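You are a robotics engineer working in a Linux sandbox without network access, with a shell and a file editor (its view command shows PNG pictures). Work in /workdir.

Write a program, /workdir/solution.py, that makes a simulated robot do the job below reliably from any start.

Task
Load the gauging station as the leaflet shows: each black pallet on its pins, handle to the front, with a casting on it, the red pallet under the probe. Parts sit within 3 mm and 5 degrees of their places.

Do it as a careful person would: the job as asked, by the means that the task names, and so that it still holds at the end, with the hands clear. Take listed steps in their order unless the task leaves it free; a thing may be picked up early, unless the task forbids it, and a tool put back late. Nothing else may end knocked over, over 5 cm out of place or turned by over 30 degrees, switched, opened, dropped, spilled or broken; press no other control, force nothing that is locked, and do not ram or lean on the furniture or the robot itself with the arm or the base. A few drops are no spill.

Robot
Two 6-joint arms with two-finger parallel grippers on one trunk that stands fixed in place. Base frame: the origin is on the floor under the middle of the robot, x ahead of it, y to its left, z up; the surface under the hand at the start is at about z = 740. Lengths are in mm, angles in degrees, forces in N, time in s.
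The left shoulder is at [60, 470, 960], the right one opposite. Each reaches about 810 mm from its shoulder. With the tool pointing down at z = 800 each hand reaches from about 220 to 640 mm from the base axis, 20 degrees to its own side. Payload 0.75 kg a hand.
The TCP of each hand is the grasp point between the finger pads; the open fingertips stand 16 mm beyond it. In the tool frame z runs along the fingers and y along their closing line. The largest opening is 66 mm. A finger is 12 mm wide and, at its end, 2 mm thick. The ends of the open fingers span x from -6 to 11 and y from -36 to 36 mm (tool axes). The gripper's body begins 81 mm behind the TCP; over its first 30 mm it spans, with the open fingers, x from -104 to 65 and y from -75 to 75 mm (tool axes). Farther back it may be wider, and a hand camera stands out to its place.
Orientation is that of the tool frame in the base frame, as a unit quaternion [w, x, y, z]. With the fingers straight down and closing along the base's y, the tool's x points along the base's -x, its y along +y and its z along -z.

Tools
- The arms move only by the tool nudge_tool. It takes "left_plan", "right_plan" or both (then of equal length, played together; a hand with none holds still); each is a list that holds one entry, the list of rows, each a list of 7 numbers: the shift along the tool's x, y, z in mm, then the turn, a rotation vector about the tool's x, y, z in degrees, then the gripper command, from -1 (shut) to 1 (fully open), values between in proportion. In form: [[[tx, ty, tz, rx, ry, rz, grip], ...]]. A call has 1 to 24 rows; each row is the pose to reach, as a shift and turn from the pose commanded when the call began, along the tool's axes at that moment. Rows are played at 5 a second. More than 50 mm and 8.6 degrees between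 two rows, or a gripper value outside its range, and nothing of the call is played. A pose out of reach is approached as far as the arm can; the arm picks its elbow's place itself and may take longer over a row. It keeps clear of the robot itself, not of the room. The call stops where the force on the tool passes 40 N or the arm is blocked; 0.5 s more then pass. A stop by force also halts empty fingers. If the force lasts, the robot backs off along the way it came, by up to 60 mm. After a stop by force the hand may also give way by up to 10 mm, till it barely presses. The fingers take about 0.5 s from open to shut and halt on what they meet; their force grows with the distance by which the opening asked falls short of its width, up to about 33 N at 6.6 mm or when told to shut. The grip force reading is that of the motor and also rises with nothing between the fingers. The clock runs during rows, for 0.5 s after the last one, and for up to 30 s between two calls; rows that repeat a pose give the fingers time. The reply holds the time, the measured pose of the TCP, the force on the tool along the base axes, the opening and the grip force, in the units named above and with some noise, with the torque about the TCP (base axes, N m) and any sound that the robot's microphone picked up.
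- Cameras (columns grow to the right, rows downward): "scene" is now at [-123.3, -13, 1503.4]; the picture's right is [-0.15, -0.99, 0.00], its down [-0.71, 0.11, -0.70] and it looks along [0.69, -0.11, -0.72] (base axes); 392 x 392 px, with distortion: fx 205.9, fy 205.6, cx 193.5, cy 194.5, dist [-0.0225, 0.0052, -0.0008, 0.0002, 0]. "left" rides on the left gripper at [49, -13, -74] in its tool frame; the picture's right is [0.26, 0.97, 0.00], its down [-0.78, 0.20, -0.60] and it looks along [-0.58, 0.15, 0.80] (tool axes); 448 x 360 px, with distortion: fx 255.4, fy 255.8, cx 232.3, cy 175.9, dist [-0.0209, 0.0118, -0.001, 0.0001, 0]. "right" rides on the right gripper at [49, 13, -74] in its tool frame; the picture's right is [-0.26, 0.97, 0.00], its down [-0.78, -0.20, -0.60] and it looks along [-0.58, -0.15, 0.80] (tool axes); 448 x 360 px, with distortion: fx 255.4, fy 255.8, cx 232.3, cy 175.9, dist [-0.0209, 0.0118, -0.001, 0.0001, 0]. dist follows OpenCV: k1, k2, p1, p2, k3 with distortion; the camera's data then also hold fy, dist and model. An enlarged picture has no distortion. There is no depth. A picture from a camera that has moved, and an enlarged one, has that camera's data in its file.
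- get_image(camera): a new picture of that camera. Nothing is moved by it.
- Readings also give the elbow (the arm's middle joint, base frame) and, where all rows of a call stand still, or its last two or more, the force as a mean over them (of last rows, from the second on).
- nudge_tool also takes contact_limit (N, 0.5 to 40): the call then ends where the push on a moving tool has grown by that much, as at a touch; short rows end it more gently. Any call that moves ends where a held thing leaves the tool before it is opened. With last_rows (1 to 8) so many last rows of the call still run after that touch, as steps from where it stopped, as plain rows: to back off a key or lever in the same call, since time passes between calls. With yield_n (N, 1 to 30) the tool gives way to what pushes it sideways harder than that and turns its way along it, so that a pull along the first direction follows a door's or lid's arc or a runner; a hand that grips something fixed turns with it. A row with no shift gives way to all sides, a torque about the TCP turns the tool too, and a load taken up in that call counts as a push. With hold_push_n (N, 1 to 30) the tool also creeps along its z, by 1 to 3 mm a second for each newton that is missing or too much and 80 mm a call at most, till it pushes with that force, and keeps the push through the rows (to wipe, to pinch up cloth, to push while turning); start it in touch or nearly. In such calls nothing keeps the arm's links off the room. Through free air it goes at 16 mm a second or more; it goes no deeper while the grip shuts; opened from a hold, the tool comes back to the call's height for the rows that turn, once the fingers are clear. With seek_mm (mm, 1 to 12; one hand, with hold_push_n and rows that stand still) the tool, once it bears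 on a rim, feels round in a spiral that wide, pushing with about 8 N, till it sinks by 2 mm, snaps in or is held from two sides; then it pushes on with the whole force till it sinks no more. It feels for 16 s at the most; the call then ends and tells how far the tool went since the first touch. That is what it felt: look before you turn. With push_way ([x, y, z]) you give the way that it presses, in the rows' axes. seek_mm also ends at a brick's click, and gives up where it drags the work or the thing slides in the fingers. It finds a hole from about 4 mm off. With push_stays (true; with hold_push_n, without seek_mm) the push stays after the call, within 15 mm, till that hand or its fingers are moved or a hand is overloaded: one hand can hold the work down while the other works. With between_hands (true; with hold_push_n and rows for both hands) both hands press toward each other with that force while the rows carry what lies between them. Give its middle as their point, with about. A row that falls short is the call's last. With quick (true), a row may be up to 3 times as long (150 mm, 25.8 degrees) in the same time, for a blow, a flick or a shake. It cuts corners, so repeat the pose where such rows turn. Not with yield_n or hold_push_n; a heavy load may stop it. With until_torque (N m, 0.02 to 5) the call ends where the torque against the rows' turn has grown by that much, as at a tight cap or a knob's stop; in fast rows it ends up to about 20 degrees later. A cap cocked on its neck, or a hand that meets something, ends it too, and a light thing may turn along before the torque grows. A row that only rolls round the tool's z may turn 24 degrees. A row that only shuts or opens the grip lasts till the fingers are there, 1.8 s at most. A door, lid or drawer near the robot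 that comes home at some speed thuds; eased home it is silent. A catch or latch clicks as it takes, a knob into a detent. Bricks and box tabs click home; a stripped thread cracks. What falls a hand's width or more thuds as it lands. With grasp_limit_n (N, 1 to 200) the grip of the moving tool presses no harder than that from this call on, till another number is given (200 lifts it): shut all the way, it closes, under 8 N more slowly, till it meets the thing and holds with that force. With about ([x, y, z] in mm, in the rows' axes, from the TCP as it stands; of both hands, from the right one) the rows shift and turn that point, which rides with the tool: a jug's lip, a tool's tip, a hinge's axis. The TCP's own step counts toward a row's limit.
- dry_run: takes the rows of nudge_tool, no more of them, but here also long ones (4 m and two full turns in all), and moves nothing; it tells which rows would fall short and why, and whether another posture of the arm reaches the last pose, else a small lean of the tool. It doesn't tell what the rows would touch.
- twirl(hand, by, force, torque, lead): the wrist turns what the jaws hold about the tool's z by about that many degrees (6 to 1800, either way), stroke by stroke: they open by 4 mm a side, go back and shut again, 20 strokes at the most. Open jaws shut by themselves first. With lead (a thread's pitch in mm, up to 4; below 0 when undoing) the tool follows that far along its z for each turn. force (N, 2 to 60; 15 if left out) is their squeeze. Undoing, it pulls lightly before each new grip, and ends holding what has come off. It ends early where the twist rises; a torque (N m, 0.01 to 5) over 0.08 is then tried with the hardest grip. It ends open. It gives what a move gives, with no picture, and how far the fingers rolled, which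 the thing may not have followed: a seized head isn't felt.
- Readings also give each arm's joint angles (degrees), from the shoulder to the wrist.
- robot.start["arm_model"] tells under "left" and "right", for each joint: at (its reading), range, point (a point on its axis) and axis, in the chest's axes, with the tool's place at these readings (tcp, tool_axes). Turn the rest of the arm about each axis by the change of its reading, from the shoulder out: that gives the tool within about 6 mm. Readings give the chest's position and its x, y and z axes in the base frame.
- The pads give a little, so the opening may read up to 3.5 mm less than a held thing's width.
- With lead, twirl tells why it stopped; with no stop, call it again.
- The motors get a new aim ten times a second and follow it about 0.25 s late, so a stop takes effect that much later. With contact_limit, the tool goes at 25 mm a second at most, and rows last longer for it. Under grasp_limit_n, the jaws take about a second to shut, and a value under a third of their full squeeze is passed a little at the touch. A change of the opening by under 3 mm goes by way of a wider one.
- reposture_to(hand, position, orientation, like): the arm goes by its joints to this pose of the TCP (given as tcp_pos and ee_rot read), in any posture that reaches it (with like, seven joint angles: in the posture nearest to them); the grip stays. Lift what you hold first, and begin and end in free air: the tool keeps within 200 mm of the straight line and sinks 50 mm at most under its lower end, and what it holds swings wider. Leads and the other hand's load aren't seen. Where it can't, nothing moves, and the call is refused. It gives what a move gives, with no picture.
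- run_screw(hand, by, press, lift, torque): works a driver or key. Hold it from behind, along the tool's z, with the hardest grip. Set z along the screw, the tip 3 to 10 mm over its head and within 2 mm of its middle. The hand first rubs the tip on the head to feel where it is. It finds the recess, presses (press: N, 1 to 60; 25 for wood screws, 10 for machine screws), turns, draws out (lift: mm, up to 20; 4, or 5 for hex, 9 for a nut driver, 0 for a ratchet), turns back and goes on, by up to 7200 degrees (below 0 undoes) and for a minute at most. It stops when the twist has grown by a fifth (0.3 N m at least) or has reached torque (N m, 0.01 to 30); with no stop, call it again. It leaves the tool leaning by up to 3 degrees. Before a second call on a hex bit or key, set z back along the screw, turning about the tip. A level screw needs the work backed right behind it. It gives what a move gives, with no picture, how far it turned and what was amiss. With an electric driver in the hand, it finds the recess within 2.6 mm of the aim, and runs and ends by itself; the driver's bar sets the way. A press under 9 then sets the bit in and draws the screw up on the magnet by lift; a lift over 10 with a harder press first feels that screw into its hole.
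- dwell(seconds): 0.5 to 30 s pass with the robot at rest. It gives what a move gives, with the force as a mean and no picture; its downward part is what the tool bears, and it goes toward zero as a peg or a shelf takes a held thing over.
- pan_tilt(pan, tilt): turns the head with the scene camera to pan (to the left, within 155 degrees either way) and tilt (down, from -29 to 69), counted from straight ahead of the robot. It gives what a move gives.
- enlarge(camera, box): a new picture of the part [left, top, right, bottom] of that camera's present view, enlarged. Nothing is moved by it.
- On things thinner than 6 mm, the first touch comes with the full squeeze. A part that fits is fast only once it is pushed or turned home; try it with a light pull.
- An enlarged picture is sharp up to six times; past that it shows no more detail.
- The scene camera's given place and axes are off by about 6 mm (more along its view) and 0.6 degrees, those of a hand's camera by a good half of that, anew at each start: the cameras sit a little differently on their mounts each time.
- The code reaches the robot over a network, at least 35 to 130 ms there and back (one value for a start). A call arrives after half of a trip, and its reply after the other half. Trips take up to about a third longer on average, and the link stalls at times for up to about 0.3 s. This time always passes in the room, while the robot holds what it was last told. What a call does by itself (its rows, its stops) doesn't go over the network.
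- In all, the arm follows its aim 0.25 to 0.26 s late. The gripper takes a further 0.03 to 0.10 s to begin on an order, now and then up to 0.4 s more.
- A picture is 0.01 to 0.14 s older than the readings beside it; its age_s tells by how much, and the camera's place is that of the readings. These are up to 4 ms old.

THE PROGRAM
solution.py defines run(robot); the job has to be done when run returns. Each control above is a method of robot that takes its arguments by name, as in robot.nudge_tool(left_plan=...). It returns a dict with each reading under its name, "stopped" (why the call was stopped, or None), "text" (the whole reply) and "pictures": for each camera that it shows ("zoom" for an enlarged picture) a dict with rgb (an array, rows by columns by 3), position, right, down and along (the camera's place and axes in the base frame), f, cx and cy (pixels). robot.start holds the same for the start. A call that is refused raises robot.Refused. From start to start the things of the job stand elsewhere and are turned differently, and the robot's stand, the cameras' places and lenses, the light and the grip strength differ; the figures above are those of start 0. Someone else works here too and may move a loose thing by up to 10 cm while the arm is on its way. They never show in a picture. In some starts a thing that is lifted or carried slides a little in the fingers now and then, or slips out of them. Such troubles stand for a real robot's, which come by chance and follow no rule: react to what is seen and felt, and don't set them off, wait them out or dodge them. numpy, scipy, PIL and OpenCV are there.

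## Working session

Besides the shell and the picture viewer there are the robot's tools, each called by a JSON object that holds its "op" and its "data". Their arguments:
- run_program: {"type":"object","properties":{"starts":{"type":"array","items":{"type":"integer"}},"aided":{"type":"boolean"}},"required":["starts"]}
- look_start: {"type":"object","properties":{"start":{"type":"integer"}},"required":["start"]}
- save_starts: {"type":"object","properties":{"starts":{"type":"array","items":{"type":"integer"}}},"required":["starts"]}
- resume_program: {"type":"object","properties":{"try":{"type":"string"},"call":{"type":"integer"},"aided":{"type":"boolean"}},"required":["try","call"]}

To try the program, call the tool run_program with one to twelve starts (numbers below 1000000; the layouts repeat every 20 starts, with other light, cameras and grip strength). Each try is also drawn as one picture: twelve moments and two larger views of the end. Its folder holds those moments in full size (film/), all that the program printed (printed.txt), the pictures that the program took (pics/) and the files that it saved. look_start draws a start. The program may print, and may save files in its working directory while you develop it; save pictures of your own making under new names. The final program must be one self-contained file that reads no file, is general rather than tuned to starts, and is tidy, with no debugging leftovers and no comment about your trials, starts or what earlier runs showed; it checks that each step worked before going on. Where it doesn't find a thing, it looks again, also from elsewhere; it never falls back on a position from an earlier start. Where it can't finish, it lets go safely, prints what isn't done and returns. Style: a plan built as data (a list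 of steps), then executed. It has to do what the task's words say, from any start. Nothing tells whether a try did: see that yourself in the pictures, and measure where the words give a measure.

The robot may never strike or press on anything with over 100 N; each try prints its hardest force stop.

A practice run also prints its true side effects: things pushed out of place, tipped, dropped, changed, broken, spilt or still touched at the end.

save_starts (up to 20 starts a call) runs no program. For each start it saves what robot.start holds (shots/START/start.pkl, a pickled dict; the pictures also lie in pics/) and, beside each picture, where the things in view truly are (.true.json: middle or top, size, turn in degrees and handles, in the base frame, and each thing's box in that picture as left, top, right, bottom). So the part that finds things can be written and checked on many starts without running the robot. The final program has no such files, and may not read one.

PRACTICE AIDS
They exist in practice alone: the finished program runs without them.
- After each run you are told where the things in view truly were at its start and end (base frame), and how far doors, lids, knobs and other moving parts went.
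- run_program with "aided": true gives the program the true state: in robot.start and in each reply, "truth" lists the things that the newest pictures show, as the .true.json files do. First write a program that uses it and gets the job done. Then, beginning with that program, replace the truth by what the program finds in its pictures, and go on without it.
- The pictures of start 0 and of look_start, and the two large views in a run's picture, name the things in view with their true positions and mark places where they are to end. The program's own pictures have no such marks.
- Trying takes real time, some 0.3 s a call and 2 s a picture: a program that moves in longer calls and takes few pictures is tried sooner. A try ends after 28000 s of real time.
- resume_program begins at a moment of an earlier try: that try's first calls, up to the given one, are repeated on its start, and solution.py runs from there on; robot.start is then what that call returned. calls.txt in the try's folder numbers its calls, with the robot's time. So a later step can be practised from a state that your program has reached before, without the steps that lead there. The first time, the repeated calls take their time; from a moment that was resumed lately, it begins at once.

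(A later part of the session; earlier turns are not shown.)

View /tmp/m.png

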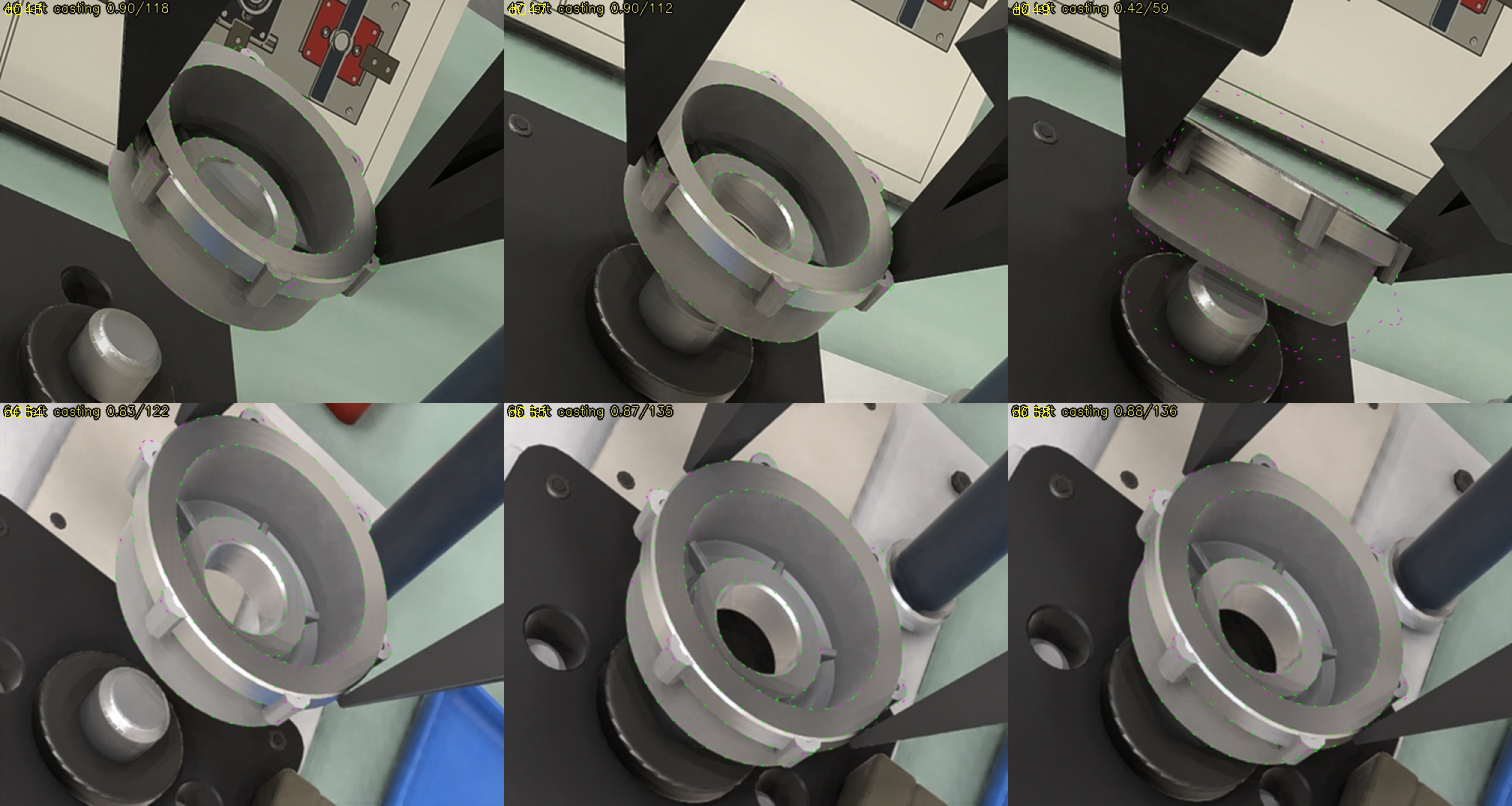

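```bash
cd /workdir; ls; wc -l src/*.py dbg.py
```

```text
a.txt
a_tmp.py
b.txt
ba.py
build.sh
dbg.py
dev.py
devv.py
explib.py
g1.py
g10.py
g11.py
g2.py
g3.py
g4.py
g5.py
g6.py
g7.py
g8.py
g9.py
g_plan_old.py
geo1.py
geo2.pkl
geo2.py
kin0.py
mont.py
pics
runs
shots
solution.py
src
start0
survey
t1.py
t10.py
t11.py
t2.py
t3.py
t30.py
t31.py
t32.py
t33.py
t34.py
t35.py
t4.py
t5.py
t6.py
t7.py
t8.py
t9.py
view
vis.py
   70 src/a_base.py
  237 src/b_shapes.py
  177 src/c_vision.py
  156 src/d_arm.py
  117 src/e_survey.py
  124 src/f_hand.py
  257 src/g_plan.py
  247 src/h_cell.py
   25 src/z_run.py
   43 dbg.py
 1453 total
```

```bash
cd /workdir; cat src/a_base.py src/b_shapes.py
```

```text
import functools
import itertools
from dataclasses import dataclass

import cv2
import numpy as np
from scipy.spatial import ConvexHull
from scipy.spatial.transform import Rotation

# ---------------------------------------------------------------- poses (4 x 4, mm and degrees)

inv = np.linalg.inv
norm = np.linalg.norm


def turn(vector):
    """The rotation matrix of a rotation vector."""
    return cv2.Rodrigues(np.radians(np.asarray(vector, float)))[0]


def rotvec(matrix):
    return np.degrees(Rotation.from_matrix(matrix[:3, :3]).as_rotvec())


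def frame(position=(0, 0, 0), axes=None):
    pose = np.eye(4)
    pose[:3, 3] = position
    if axes is not None:
        pose[:3, :3] = axes
    return pose


def level(x, y, z, yaw=0.0):
    return frame((x, y, z), turn((0, 0, yaw)))


def shifted(pose, x=0.0, y=0.0, z=0.0):
    return frame((x, y, z)) @ pose


def apply(pose, points):
    return np.asarray(points, float) @ pose[:3, :3].T + pose[:3, 3]


def yaw_of(pose):
    return np.degrees(np.arctan2(pose[1, 0] - pose[0, 1], pose[0, 0] + pose[1, 1]))


def tilt_of(pose):
    return np.degrees(np.arccos(np.clip(pose[2, 2], -1, 1)))


def wrap(angle, period=360.0):
    return (angle + period / 2) % period - period / 2


def blend(first, second, share):
    axes = turn(share * rotvec(second[:3, :3] @ first[:3, :3].T)) @ first[:3, :3]
    return frame(first[:3, 3] + share * (second[:3, 3] - first[:3, 3]), axes)


def eased(count):
    """Shares of a way that begin and end slowly."""
    return (1 - np.cos(np.pi * np.arange(1, count + 1) / count)) / 2


def gap(first, second):
    """The distance and the angle between two poses."""
    return norm(first[:3, 3] - second[:3, 3]), norm(rotvec(first[:3, :3].T @ second[:3, :3]))


# ---------------------------------------------------------------- shapes of the things

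# How the colour changes from the inside of an outline to its outside.
DARK = np.array([0.25, 0.5, 0.25])
BRIGHT = -DARK
RED = np.array([-0.6, 0.5, 0.1])
BLUE = np.array([0.5, 0.2, -0.7])
EITHER = np.zeros(3)  # brighter or darker, as the metal happens to shine
# From where an outline is one: only where its side wall faces the camera, or only where not.
NEAR, ALWAYS, FAR = 1, 0, -1


def edge_rows(points, outward, colour, seen, along=None):
    """Edge samples, a row each: place, tangent, outward normal, colour step, NEAR/ALWAYS/FAR."""
    count = len(points)
    along = np.cross([0, 0, 1.0], outward) if along is None else along
    columns = [np.broadcast_to(c, (count, 3)) for c in (points, along, outward, colour)]
    return np.column_stack(columns + [np.full(count, seen)])


def arc(x, y, z, radius, colour, seen=ALWAYS, count=10, start=0.0, span=360.0):
    angles = np.radians(start + span * (np.arange(count) + 0.5) / count)
    outward = np.column_stack([np.cos(angles), np.sin(angles), np.zeros(count)])
    return edge_rows([x, y, z] + radius * outward, outward, colour, seen)


def line(first, second, outward, colour, seen=ALWAYS, spacing=6.0):
    first, way = np.array(first, float), np.subtract(second, first)
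    count = max(1, round(norm(way) / spacing))
    points = first + np.outer((np.arange(count) + 0.5) / count, way)
    return edge_rows(points, np.array(outward, float), colour, seen, way / norm(way))


def outline(x0, x1, y0, y1, z, radius, colour, seen=ALWAYS, spacing=6.0):
    """A level rectangle with rounded corners."""
    a, b, c, d = x0 + radius, x1 - radius, y0 + radius, y1 - radius
    rows = [line((a, y0, z), (b, y0, z), (0, -1, 0), colour, seen, spacing),
            line((a, y1, z), (b, y1, z), (0, 1, 0), colour, seen, spacing),
            line((x0, c, z), (x0, d, z), (-1, 0, 0), colour, seen, spacing),
            line((x1, c, z), (x1, d, z), (1, 0, 0), colour, seen, spacing)]
    if radius > 4:
        for quarter, (x, y) in enumerate([(b, d), (a, d), (a, c), (b, c)]):
            rows.append(arc(x, y, z, radius, colour, seen, 2, 90 * quarter, 90))
    return np.vstack(rows)


def moved_edges(rows, pose):
    axes = pose[:3, :3].T
    return np.column_stack([apply(pose, rows[:, :3]), rows[:, 3:6] @ axes, rows[:, 6:9] @ axes, rows[:, 9:]])


def corners(x, y):
    return itertools.product((-x, x), (-y, y))


def box(x0, x1, y0, y1, z0, z1):
    return np.array(list(itertools.product((x0, x1), (y0, y1), (z0, z1))), float)


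def drum(x, y, radius, z0, z1, sides=12):
    angles = 2 * np.pi * np.arange(sides) / sides
    return np.array([(x + radius * np.cos(a), y + radius * np.sin(a), z) for a in angles for z in (z0, z1)])


class Shape:
    """A rigid thing: the edges that show in a picture, and the convex solids that it fills."""

    def __init__(self, edges=(), solids=()):
        self.edges = np.vstack(edges) if len(edges) else np.zeros((0, 13))
        self.hulls = [ConvexHull(solid) for solid in solids]
        planes = [np.unique(hull.equations.round(4), axis=0) for hull in self.hulls]
        self.planes = np.vstack(planes)
        self.firsts = np.cumsum([0] + [len(part) for part in planes[:-1]])
        vertices = np.vstack(solids)
        self.low, self.high = vertices.min(axis=0), vertices.max(axis=0)

    def skin(self):
        """Points spread over its surface."""
        points = []
        for hull in self.hulls:
            for triangle in hull.points[hull.simplices]:
                count = 1 + int(norm(triangle - np.roll(triangle, 1, axis=0), axis=1).max() / 8)
                shares = [(a, b, count - a - b) for a in range(count + 1) for b in range(count + 1 - a)]
                points.append(np.array(shares) @ triangle / count)
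        points = np.vstack([hull.points for hull in self.hulls] + points)
        return points[np.unique((points / 11).round(), axis=0, return_index=True)[1]]

    def heights(self, points):
        return points @ self.planes[:, :3].T + self.planes[:, 3]

    def hides(self, eye, points, margin):
        """Which points it hides from the eye when grown by margin; all in its own frame."""
        if not len(points):
            return np.zeros(0, bool)
        start, end = self.heights(points) - margin, self.heights(eye) - margin
        inward = start > end
        crossing = start / np.where(inward, start - end, np.minimum(start - end, -1e-9))
        enter = np.maximum.reduceat(np.where(inward, crossing, 0), self.firsts, axis=1)
        leave = np.minimum.reduceat(np.where(inward, 1, crossing), self.firsts, axis=1)
        return (np.maximum(enter, 0) < np.minimum(leave, 1)).any(axis=1)

    def distance(self, points, limit):
        """How near the points, given in its own frame, come to it; limit at the most."""
        near = points[((points > self.low - limit) & (points < self.high + limit)).all(axis=1)]
        if not len(near):
            return limit
        return min(limit, np.maximum.reduceat(self.heights(near), self.firsts, axis=1).min())


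PIN_SPACING, PIN_HEIGHT = 28.0, 7.0  # a pin from the middle of its nest, and over its plate
STORE_TOP, GAUGE_TOP, GAUGE_Y = 62.0, 20.0, -245.0
BOSS_TOP, SPIGOT_TOP = 22.0, 34.0
NESTS = [level(0, y, STORE_TOP) for y in (100, 0, -100)] + [level(0, GAUGE_Y, GAUGE_TOP, 90)]


def pallet_shape(red):
    """Origin under the middle of the body; the handle points along -x."""
    body, fitting = (RED, -RED) if red else (DARK, BRIGHT)
    edges = [outline(-49.95, 49.95, -39.95, 39.95, 15.8, 8, body, FAR),
             outline(-49.85, 49.85, -39.85, 39.85, 0.4, 8, DARK, NEAR),
             outline(-49.35, 49.35, -39.35, 39.35, 16, 8, BRIGHT, NEAR, spacing=12)]
    edges += [arc(x, 0, 15.9, 6.4 if red else 6.8, -RED if red else DARK, count=14) for x in (-PIN_SPACING, PIN_SPACING)]
    edges += [arc(x, y, 16.3, 2.5, fitting, count=6) for x, y in corners(41, 31)]
    edges += [arc(x, 0, 30.2, 3.4, DARK, count=8) for x in (-60, -85)]
    edges += [line((-97.2, -11, 29.4), (-97.2, 11, 29.4), (-1, 0, 0), DARK, FAR),
              line((-97.0, -11, 29.4), (-97.0, 11, 29.4), (-1, 0, 0), BRIGHT, NEAR),
              line((-40.1, -11, 28.9), (-40.1, 11, 28.9), (1, 0, 0), fitting, FAR),
              line((-40.7, -11, 29.2), (-40.7, 11, 29.2), (1, 0, 0), BRIGHT, NEAR)]
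    for side in (-1, 1):
        edges += [line((-94, 14.6 * side, 28.4), (-68, 14.6 * side, 28.4), (0, side, 0), DARK, FAR),
                  line((-94, 14.1 * side, 29.3), (-50, 14.1 * side, 29.3), (0, side, 0), BRIGHT, NEAR)]
    if red:
        edges += [arc(0, 0, 37.85, 19.95, BRIGHT, FAR, count=24), arc(0, 0, 37.4, 19.6, BRIGHT, NEAR, count=24),
                  arc(0, 0, 38.1, 9.7, DARK, count=16)]
        top = drum(0, 0, 20, BOSS_TOP, 38)
    else:
        edges += [arc(0, 0, 32, 8.5, BRIGHT, NEAR, count=16), arc(0, 0, 34, 6.8, BRIGHT, FAR, count=12),
                  arc(0, 0, 21.4, 17.5, BRIGHT, NEAR, count=20), arc(0, 0, 16.3, 17.7, DARK, NEAR, count=20)]
        top = drum(0, 0, 8.5, BOSS_TOP, SPIGOT_TOP)
    plate = np.vstack([drum(x, y, 8, 0, 16) for x, y in corners(42, 32)])
    return Shape(edges, [plate, box(-97.6, -40.2, -14.7, 14.7, 6, 29.8), drum(0, 0, 17.5, 16, BOSS_TOP), top])


def station_shape():
    """Origin on the table under the middle nest of the store; the nests lie along y."""
    nest = [arc(x, y, 0.2, 2.6, DARK, count=8) for x, y in corners(45, 27)]
    for x in (-PIN_SPACING, PIN_SPACING):
        nest += [arc(x, 0, 4.45, 5.8, BRIGHT, NEAR, count=12), arc(x, 0, 0.1, 5.9, DARK, NEAR, count=12)]
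    nest += [outline(-54.4, 54.4, -35.5, 35.5, -0.4, 2, BRIGHT, NEAR, 12)]
    edges = [moved_edges(np.vstack(nest), place) for place in NESTS]
    edges += [moved_edges(outline(-54.4, 54.4, -35.5, 35.5, 0, 2, BRIGHT, FAR, 12), place) for place in NESTS[:3]]
    edges += [arc(x, y, 13.6, 4.4, DARK, count=8) for x in (-70, 70) for y in (-300, 140)]
    edges += [outline(-81.7, 81.7, -319.5, 164, 11.4, 2, RED * [1, 1, -1], FAR, 20),
              outline(-81.7, 81.7, -319.7, 164, 12, 2, BRIGHT, NEAR, 30)]
    solids = [box(-82, 82, -320, 164, 0, 12), box(-78, 78, GAUGE_Y - 13, GAUGE_Y + 13, 138, 165)]
    solids += [apply(place, box(-54.5, 54.5, -35.5, 35.5, -7, 0)) for place in NESTS]
    solids += [box(x - 10, x + 10, -155, 155, 12, 56) for x in (-44, 44)]
    solids += [drum(x, GAUGE_Y, radius, 12, top, 8) for x in (-64, 64) for radius, top in ((11, 140), (15, 20))]
    solids += [drum(0, GAUGE_Y, radius, low, top, 6) for radius, low, top in ((3, 90, 120), (9, 112, 140), (13, 165, 188))]
    return Shape(edges, solids)


LUG_PITCH = 60


def casting_shape(close):
    """Origin under the middle of the bore; a lug points along x. From close by, its shine depends on the view."""
    bright, dark = (EITHER, EITHER) if close else (BRIGHT, DARK)
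    between_lugs = np.arange(1, 37) % 6 != 0
    edges = [arc(0, 0, 20, 25, bright, count=36, start=5)[between_lugs], arc(0, 0, 20, 19.8, dark, count=36),
             arc(0, 0, 10.6, 13.25, bright, count=24), arc(0, 0, 10.6, 9, dark, count=18)]
    if close:
        edges += [arc(0, 0, 2.5, 22.25, EITHER, NEAR, count=36), arc(0, 0, 15, 25.25, EITHER, NEAR, 36, 5)[between_lugs]]
    lug = arc(25.4, 0, 19.3, 2.5, bright, count=4, start=-80, span=160)
    edges += [moved_edges(lug, level(0, 0, 0, yaw)) for yaw in range(0, 360, LUG_PITCH)]
    wall = [(x, y, z) for x, z in ((19, 0), (22, 0), (25, 20), (19, 20)) for y in (-5, 5)]
    return Shape(edges, [apply(level(0, 0, 0, yaw), wall) for yaw in range(0, 360, 24)] + [drum(0, 0, 22, 0, 3)])


def tray_shape():
    edges = [outline(-50, 50, -150, 150, 13.5, 10, BLUE, FAR, 12), outline(-50, 50, -150, 150, 0.5, 10, BLUE, NEAR, 12)]
    rims = [box(-50, 50, y - 1.5, y + 1.5, 0, 14) for y in (-148.5, 148.5)]
    rims += [box(x - 1.5, x + 1.5, -150, 150, 0, 14) for x in (-48.5, 48.5)]
    return Shape(edges, rims)


def leaflet_shape():
    """Origin under the middle of its front edge; it leans back along x."""
    edges = [line((0, -210, 1), (0, 210, 1), (-1, 0, 0), BRIGHT, spacing=12),
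             line((144, -210, 265), (144, 210, 265), (0, 0, 1), BRIGHT, spacing=24)]
    edges += [line((0, y, 1), (144, y, 265), (0, y / 210, 0), BRIGHT, spacing=12) for y in (-210, 210)]
    return Shape(edges, [[(x, y, z) for x, z in ((0, 0), (144, 265), (193, 0)) for y in (-210, 210)]])


@functools.lru_cache(maxsize=None)
def fingers_shape(width):
    """Both fingers with their carriages, in the tool's frame."""
    tip = [(-2, 0, 15.4), (7.4, 0, 15.4), (-2, 2.1, 15.4), (7.4, 2.1, 15.4)]
    blade = np.array(tip + [(-24.6, 5.9, -51), (-22, 27.5, -45), (19.8, 5.3, -45), (19.8, 27.5, -45)])
    edges, solids = [], []
    for side in (-1, 1):
        def place(points):
            return (np.array(points) + [0, width / 2, 0]) * [1, side, 1]
        solids += [place(blade), place(box(-24, 25, 5, 28, -72, -45))]
        edges += [line(*place([tip[0], (-14, 3.1, -20)]), (-1, 0, 0), DARK, spacing=3),
                  line(*place([(-1, 0, 15.4), (6.4, 0, 15.4)]), (0, 0, 1), DARK, spacing=1),
                  line(*place([tip[3], (13.7, 14.9, -15)]), (1, side / 2, 0), DARK, spacing=3)]
    return Shape(edges, solids)


SHAPES = {"black": pallet_shape(False), "red": pallet_shape(True), "casting": casting_shape(False),
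          "station": station_shape(), "tray": tray_shape(), "leaflet": leaflet_shape()}
CLOSE_SHAPES = dict(SHAPES, casting=casting_shape(True))
LUG_RING = Shape([arc(0, 0, 19.3, 26.6, BRIGHT, count=180)], [drum(0, 0, 25, 0, 20, 24)])
GRIPPER = Shape(solids=[box(-24, 24, -75, 75, -100, -72), box(-34, 24, -24, 24, -132, -72), box(24, 65, -24, 24, -92, -69),
                        [(x, y, z) for x, z in ((-97, -98), (-110, -122), (-68, -140), (-34, -110)) for y in (-23, 23)],
                        drum(0, 0, 38, -228, -130, 8)])
LINK = Shape(solids=[drum(0, 0, 42, 0, 305, 8)])
PLATFORM = Shape(solids=[box(-300, 176, -700, 700, 600, 832)] + [drum(60, y, 75, 832, 1020, 8) for y in (-470, 470)])
PLATFORM_EDGE = line((179, -380, 832), (179, 380, 832), (1, 0, 0), DARK, spacing=10)


@dataclass(eq=False)
class Thing:
    """A shape at a pose in the room."""
    kind: str
    pose: np.ndarray
    shape: Shape = None

    def __post_init__(self):
        self.shape = self.shape or SHAPES[self.kind]

    @property
    def points(self):
        return apply(self.pose, self.shape.skin)
```

```bash
cd /workdir; cat src/c_vision.py src/d_arm.py
```

```text
# ---------------------------------------------------------------- fitting shapes to pictures

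class View:
    """A picture with its camera."""

    def __init__(self, picture):
        self.rgb = np.ascontiguousarray(picture["rgb"], np.float32)
        self.size = np.array(self.rgb.shape[1::-1])
        self.f = np.array([picture["f"], picture.get("fy", picture["f"])], float)
        self.centre = np.array([picture["cx"], picture["cy"]], float)
        self.dist = np.array(picture.get("dist", np.zeros(5)), float)
        axes = np.column_stack([picture[key] for key in ("right", "down", "along")])
        self.pose = frame(picture["position"], Rotation.from_matrix(axes).as_matrix())
        self.blurs = {}

    def matrix(self):
        return np.array([[self.f[0], 0, self.centre[0]], [0, self.f[1], self.centre[1]], [0, 0, 1]])

    def pixels(self, points):
        """Where points, given in the camera's frame, show."""
        xy = points[..., :2] / np.maximum(points[..., 2:], 1.0)
        if self.dist.any():
            k1, k2, p1, p2, k3 = self.dist
            x, y = xy[..., 0], xy[..., 1]
            r = np.minimum(x * x + y * y, 4.0)
            gain = 1 + r * (k1 + r * (k2 + r * k3))
            xy = np.stack([x * gain + 2 * p1 * x * y + p2 * (r + 2 * x * x),
                           y * gain + p1 * (r + 2 * y * y) + 2 * p2 * x * y], axis=-1)
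        return xy * self.f + self.centre

    def shows(self, pixels, border=3):
        return ((pixels > border) & (pixels < self.size - 1 - border)).all(axis=-1)

    def colours(self, pixels, blur):
        if blur not in self.blurs:
            self.blurs[blur] = cv2.GaussianBlur(self.rgb, (0, 0), blur)
        pixels = pixels.astype(np.float32)
        return cv2.remap(self.blurs[blur], pixels[..., 0], pixels[..., 1], cv2.INTER_LINEAR,
                         borderMode=cv2.BORDER_REPLICATE)


def mosaic(pictures, f, low, high):
    """Pictures from one place as one view, later ones on top; it spans the slopes from low to high."""
    width, height = (f * (high - low)).astype(int)
    whole = View(dict(pictures[0], rgb=np.zeros((height, width, 3)), f=f, fy=f, cx=-f * low[0], cy=-f * low[1],
                      dist=np.zeros(5)))
    for view in map(View, pictures):
        pixels, _ = cv2.initUndistortRectifyMap(view.matrix(), view.dist, None, whole.matrix(), (width, height), cv2.CV_32FC2)
        inside = cv2.inRange(pixels, (0, 0), tuple(view.size - 1.0))
        cv2.copyTo(cv2.remap(view.rgb, pixels, None, cv2.INTER_CUBIC, borderMode=cv2.BORDER_REPLICATE), inside, whole.rgb)
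    return whole


def visible_edges(shape, pose, screens):
    """The edges of a shape that the camera can see; screens are (shape, pose, margin), all in its frame."""
    edges = shape.edges
    eye = inv(pose)[:3, 3]
    sight = eye - edges[:, :3]
    sight /= norm(sight, axis=1, keepdims=True)
    facing = (sight * edges[:, 6:9]).sum(axis=1)
    keep = np.select([edges[:, 12] == NEAR, edges[:, 12] == FAR], [facing > 0.12, facing < 0.02], True)
    edges = edges[keep & (np.abs(sight[:, 2]) > 0.1)]
    edges = edges[~shape.hides(eye, edges[:, :3], -0.8)]
    for other, other_pose, margin in screens:
        back = inv(other_pose)
        edges = edges[~other.hides(back[:3, 3], apply(back @ pose, edges[:, :3]), margin)]
    return edges


def edge_image(view, edges, pose):
    """The edges that fall in the picture, with their pixels and their outward normals there."""
    points = apply(pose, edges[:, :3])
    pixels = view.pixels(points)
    keep = view.shows(pixels) & (points[:, 2] > 20)
    edges, points, pixels = edges[keep], points[keep], pixels[keep]
    along, outward = (view.pixels(points + 0.2 * edges[:, k:k + 3] @ pose[:3, :3].T) - pixels for k in (3, 6))
    normals = along[:, ::-1] * [1, -1] / (norm(along, axis=1, keepdims=True) + 1e-9)
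    return edges, pixels, normals * np.sign((normals * outward).sum(axis=1, keepdims=True))


def step_size(change, colour):
    """A change of colour, as far as it is the expected one."""
    return np.where(colour.any(axis=-1), (change * colour).sum(axis=-1), np.abs(change @ DARK))


def edge_strength(before, after, colour):
    """The colour step between two pixels, against their brightness."""
    return step_size(after - before, colour) / ((after + before).mean(axis=-1) / 2 + 40)


def search(view, shape, guesses, screens, reach, blur=2.0):
    """Slide each guess over the picture by up to reach pixels; the best (score, pose) first."""
    steps = np.arange(-int(reach / blur), int(reach / blur) + 1) * blur
    shifts = np.stack(np.meshgrid(steps, steps), axis=-1).reshape(-1, 2)
    shifts = shifts[norm(shifts, axis=1) <= reach]
    results = []
    for guess in guesses:
        edges, pixels, normals = edge_image(view, visible_edges(shape, guess, screens), guess)
        if len(edges) < 12:
            continue
        every = slice(None, None, 1 + len(edges) // 200)
        edges, spots, half = edges[every], pixels[every] + shifts[:, None], normals[every] * blur
        strength = edge_strength(view.colours(spots - half, blur), view.colours(spots + half, blur), edges[:, 9:12])
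        scores = np.tanh(strength / 0.12).mean(axis=1)
        middle = pixels.mean(axis=0) - view.centre
        old, new = (np.append(p / view.f, 1) for p in (middle, middle + shifts[scores.argmax()]))
        axis = np.cross(old, new) / (norm(old) * norm(new))
        results.append((scores.max(), frame(axes=turn(np.degrees(axis))) @ guess))
    return sorted(results, key=lambda result: -result[0])


def nearest_steps(view, edges, pixels, normals, reach):
    """How far along each normal the fitting colour step lies, and how strong it is."""
    pitch = max(0.5, reach / 8)
    steps = pitch * np.arange(-int(reach / pitch) - 2, int(reach / pitch) + 3)
    spots = pixels[:, None] + steps[:, None] * normals[:, None]
    side = (normals[:, ::-1] * [1, -1])[:, None]
    profile = sum(view.colours(spots + k * side, 0.8 if reach < 6 else 1.4) for k in (-1, 0, 1)) / 3
    rise = step_size(profile[:, 2:] - profile[:, :-2], edges[:, None, 9:12])
    rise /= 2 * pitch * (profile.mean(axis=(1, 2))[:, None] + 40)
    middle, steps = rise[:, 1:-1], steps[2:-2]
    peak = (middle >= rise[:, :-2]) & (middle > rise[:, 2:]) & (middle > 0)
    best = (np.sqrt(np.abs(middle)) * peak * np.exp(-0.7 * (steps / reach) ** 2)).argmax(axis=1)
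    rows = np.arange(len(best))
    before, top, after = (rise[rows, best + k] for k in (0, 1, 2))
    fine = 0.5 * (before - after) / np.minimum(before - 2 * top + after, -1e-9)
    return steps[best] + pitch * np.clip(fine, -0.5, 0.5), top * peak[rows, best]


@dataclass
class Fit:
    pose: np.ndarray
    share: float = 0.0  # of the edges that should show, those that do
    count: int = 0

    @property
    def merit(self):
        return self.share * min(self.count, 60)


def fit(views, shape, pose, screens=(), prior=None, slack=(30, 30, 30, 20, 20, 20), reaches=(8, 5, 3, 2, 2)):
    """Fit a shape's pose in the camera's frame to pictures from one place.

    It is drawn toward prior, the less the greater the slack of each shift and turn in its own axes."""
    prior = pose if prior is None else prior
    pull = np.diag(1 / np.square(np.array(slack, float)))
    result = Fit(pose)
    for reach in reaches:
        visible = visible_edges(shape, pose, screens)
        rows, misses, weights = [], [], []
        for view in views:
            edges, pixels, normals = edge_image(view, visible, pose)
            if not len(edges):
                continue
            miss, strength = nearest_steps(view, edges, pixels, normals, reach)
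            points = apply(pose, edges[:, :3])
            push = normals * view.f / points[:, 2:]
            push = np.column_stack([push, -(push * points[:, :2]).sum(axis=1) / points[:, 2]]) @ pose[:3, :3]
            rows.append(np.hstack([push, np.radians(np.cross(edges[:, :3], push))]))
            misses.append(miss)
            weights.append(np.clip((strength - 0.005) / 0.03, 0, 1))
        if sum(map(len, rows)) < 12:
            return Fit(pose)
        rows, misses, weights = np.vstack(rows), np.concatenate(misses), np.concatenate(weights)
        to_prior = inv(pose) @ prior
        to_prior = np.concatenate([to_prior[:3, 3], rotvec(to_prior)])
        step = np.zeros(6)
        for width in reach * np.array([1.0, 0.6, 0.4, 0.35]):
            trust = weights / (1 + ((misses - rows @ step) / width) ** 2) ** 2 / max(0.7, reach / 4) ** 2
            normal = rows.T @ (rows * trust[:, None]) + pull
            step = np.linalg.solve(normal, rows.T @ (trust * misses) + pull @ to_prior)
        pose = pose @ frame(step[:3], turn(step[3:]))
        found = (weights > 0.1) & (np.abs(misses - rows @ step) < 1.3)
        result = Fit(pose, found.mean(), int(found.sum()))
    return result


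# ---------------------------------------------------------------- the arms

UPPER_ARM, FOREARM, WRIST_TO_TCP = np.array([59.55, 0, 300]), 300.0, 199.7
# Waist, shoulder, elbow and three wrist joints; clear of their ends and of the stretched elbow and wrist.
JOINT_RANGE = np.array([(-150, 150), (-95, 64), (32, 165), (-120, 120), (14, 120), (-167, 167)])
# Friction: how far each joint rests from its command after rising, and after falling.
JOINT_LAG = np.array([(-0.13, 0.25, -0.2, -0.15, -0.15, -0.1), (0.13, 2.9, 0.65, 0.1, 0.1, 0.15)])
# Under a black pallet's weight: degrees of sag, and of more friction, for each mm that a degree of the joint lifts it.
JOINT_SAG, LOAD_FRICTION = np.array([0, 0.077, 0.057, 0.27, 0.08, 1.3]), np.array([0, 0.03, 0.017, 0, 0, 0])
LAG_DOUBT = np.kron([[1, 0.4], [0.4, 1]], np.diag([0.04, 0.4, 0.2, 0.1, 0.1, 0.1]) ** 2)
FULL_OPENING = 66.0


def tool(yaw, tilt=0.0):
    """Tool axes with the fingers down, leaning by tilt toward the heading yaw."""
    return turn((0, 0, yaw)) @ turn((0, -tilt, 0)) @ np.diag([-1.0, 1, -1])


def quaternion(pose):
    return np.roll(Rotation.from_matrix(pose[:3, :3]).as_quat(), 1).tolist()


class Trouble(Exception):
    """A step didn't work out."""


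class Arm:
    """An arm with its gripper. Its poses are those that its motors read."""

    def __init__(self, robot, name):
        self.robot, self.name = robot, name
        self.side = 1 if name == "left" else -1
        self.shoulder = np.array([60.0, 470.0 * self.side, 960.0])
        self.lag, self.doubt = JOINT_LAG.copy(), LAG_DOUBT.copy()
        self.opening = FULL_OPENING
        self.weight, self.weight_at = 0.0, np.zeros(3)  # what it carries, and where in the tool's frame
        self.read(robot.start)
        self.aim = self.pose

    def read(self, reply):
        axes = Rotation.from_quat(np.roll(reply[self.name + "_ee_rot"], -1)).as_matrix()
        self.pose = frame(reply[self.name + "_tcp_pos"], axes)
        self.width = reply[self.name + "_width"]

    def joints(self, pose):
        """The joint angles that give a pose, or each of many; the elbow is stretched where it is too far."""
        x, y, z = np.moveaxis(pose[..., :3, 3] - WRIST_TO_TCP * pose[..., :3, 2] - self.shoulder, -1, 0)
        upper, offset = norm(UPPER_ARM), np.arctan2(UPPER_ARM[0], UPPER_ARM[2])
        bend = np.arccos(np.clip((x * x + y * y + z * z - upper ** 2 - FOREARM ** 2) / (2 * upper * FOREARM), -1, 1))
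        lean = np.arctan2(np.hypot(x, y), z) - np.arctan2(FOREARM * np.sin(bend), upper + FOREARM * np.cos(bend))
        waist, pitch = np.arctan2(y, x), lean + bend
        xs, ys, zs = (np.moveaxis(pose[..., row, :3], -1, 0) for row in range(3))
        ahead, side = np.cos(waist) * xs + np.sin(waist) * ys, np.cos(waist) * ys - np.sin(waist) * xs
        down, along = np.cos(pitch) * ahead - np.sin(pitch) * zs, np.sin(pitch) * ahead + np.cos(pitch) * zs
        return np.degrees(np.stack([waist, lean - offset, bend + offset, np.arctan2(side[2], down[2]),
                                    np.arccos(np.clip(along[2], -1, 1)), np.arctan2(along[1], -along[0])], axis=-1))

    def links(self, joints):
        """The elbow's place, the wrist's place and the tool's pose at these joint angles."""
        axes = turn((0, 0, joints[0])) @ turn((0, joints[1], 0))
        elbow = self.shoulder + axes @ UPPER_ARM
        axes = axes @ turn((0, joints[2], 0))
        wrist = elbow + FOREARM * axes[:, 2]
        axes = axes @ turn((0, 0, joints[3])) @ turn((0, joints[4], 0)) @ turn((0, 0, joints[5]))
        return elbow, wrist, frame(wrist + WRIST_TO_TCP * axes[:, 2], axes)

    def pose_at(self, joints):
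        return self.links(joints)[2]

    def leeway(self, pose):
        """How many degrees the nearest joint has left at a pose, or at each of many."""
        joints = self.joints(np.asarray(pose))
        return np.minimum(joints - JOINT_RANGE[:, 0], JOINT_RANGE[:, 1] - joints).min(axis=-1)

    def play(self, aims, **options):
        """Command these poses, a row each or more; false if the robot stopped on the way."""
        rows = []
        for last, aim in zip([self.aim] + aims, aims):
            distance, angle = gap(last, aim)
            count = 1 + int(max(distance / 46, angle / 7.6))
            rows += [blend(last, aim, (k + 1) / count) for k in range(count)]
        grip = float(np.clip(2 * self.opening / FULL_OPENING - 1, -1, 1))
        while rows:
            count = len(list(itertools.takewhile(lambda row: gap(self.aim, row)[1] < 120, rows[:24])))
            steps = [inv(self.aim) @ row for row in rows[:count]]
            plan = [[*step[:3, 3].tolist(), *rotvec(step).tolist(), grip] for step in steps]
            reply = self.robot.nudge_tool(**{self.name + "_plan": [plan]}, **options)
            self.read(reply)
            if reply["stopped"] or "as far as the arm can" in reply["text"]:
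                print(f"The {self.name} arm was stopped: {reply['stopped'] or 'out of reach'}")
                self.aim = self.pose
                return False
            self.aim, rows = rows[count - 1], rows[count:]
        return True

    def reach_share(self, joints):
        """The shoulder's lag grows with the reach."""
        reach = norm(self.pose_at(joints)[:2, 3] - self.shoulder[:2])
        return np.array([1, (reach + 80) / 680, 1, 1, 1, 1])

    def sag(self, joints, way):
        """What the carried weight adds to the lag of joints that move this way."""
        if not self.weight:
            return np.zeros(6)
        height, *others = (apply(self.pose_at(joints + step), self.weight_at)[2] for step in (0, *np.eye(6)))
        lifts = self.weight * (np.array(others) - height)
        return -JOINT_SAG * lifts - LOAD_FRICTION * np.abs(lifts) * way

    def follow(self, path, free=True, **options):
        """Lead the tool along a path, each joint commanded ahead by its lag.

        At the end the commands ease off, so that the joints don't creep. In free air the lag is learnt."""
        start = at = self.joints(self.pose)
        way, aims = np.zeros(6), []
        for pose in path:
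            step = self.joints(pose) - at
            step[np.abs(step) < 0.04] = 0
            at, way = at + step, np.where(step != 0, np.sign(step), way)
            lag = self.lag * self.reach_share(at)
            command = at - lag.mean(axis=0) + way * (lag[1] - lag[0]) / 2 - self.sag(at, way)
            aims.append(self.pose_at(command))
        done = self.play(aims + [aims[-1]] * 3 + [self.pose_at(at - lag.mean(axis=0) - self.sag(at, 0))], **options)
        self.doubt += LAG_DOUBT * min(1, 0.005 + np.abs(at - start).max() / 100)
        if done and free:
            MOVES.append((self.name, getattr(getattr(self, 'load', None), 'kind', None), getattr(self, 'hold', None), command, way, self.joints(self.pose), at))
            self.learn(command + self.sag(at, way), way)
        return done

    def learn(self, command, way):
        """A Kalman step: where the joints have come to rest tells their lag."""
        joints = self.joints(self.pose)
        nudged = [inv(self.pose) @ self.pose_at(joints + step) for step in np.eye(6)]
        slack = inv(np.transpose([[*pose[:3, 3], *rotvec(pose)] for pose in nudged])) * 0.35
        picks = np.hstack([np.diag((way * side > 0) * self.reach_share(joints)) for side in (1, -1)])
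        noise = slack @ slack.T + np.diag(np.where(way != 0, 0.04 ** 2, 100))
        gain = self.doubt @ picks.T @ inv(picks @ self.doubt @ picks.T + noise)
        self.lag += (gain @ (joints - command - picks @ self.lag.ravel())).reshape(2, 6)
        self.doubt -= gain @ picks @ self.doubt

    def go(self, pose, pace=25.0, **options):
        """Straight to a pose, at about pace mm a row and slower toward the ends."""
        distance, angle = gap(self.pose, pose)
        count = 1 + int(1.5 * max(distance / pace, angle / 5))
        return self.follow([blend(self.pose, pose, share) for share in eased(count)], **options)

    def grip(self, opening, **options):
        self.opening = opening
        self.play([self.aim] * 3, **options)

    def reposture(self, pose):
        """Go to a nearby pose in free air, which also makes the commanded pose known exactly."""
        joints = self.joints(pose) * [-self.side, 1, 1, -self.side, 1, -self.side]
        self.read(self.robot.reposture_to(hand=self.name, position=pose[:3, 3].tolist(), orientation=quaternion(pose),
                                          like=np.insert(joints, 2, 0).tolist()))
        self.aim = pose
```

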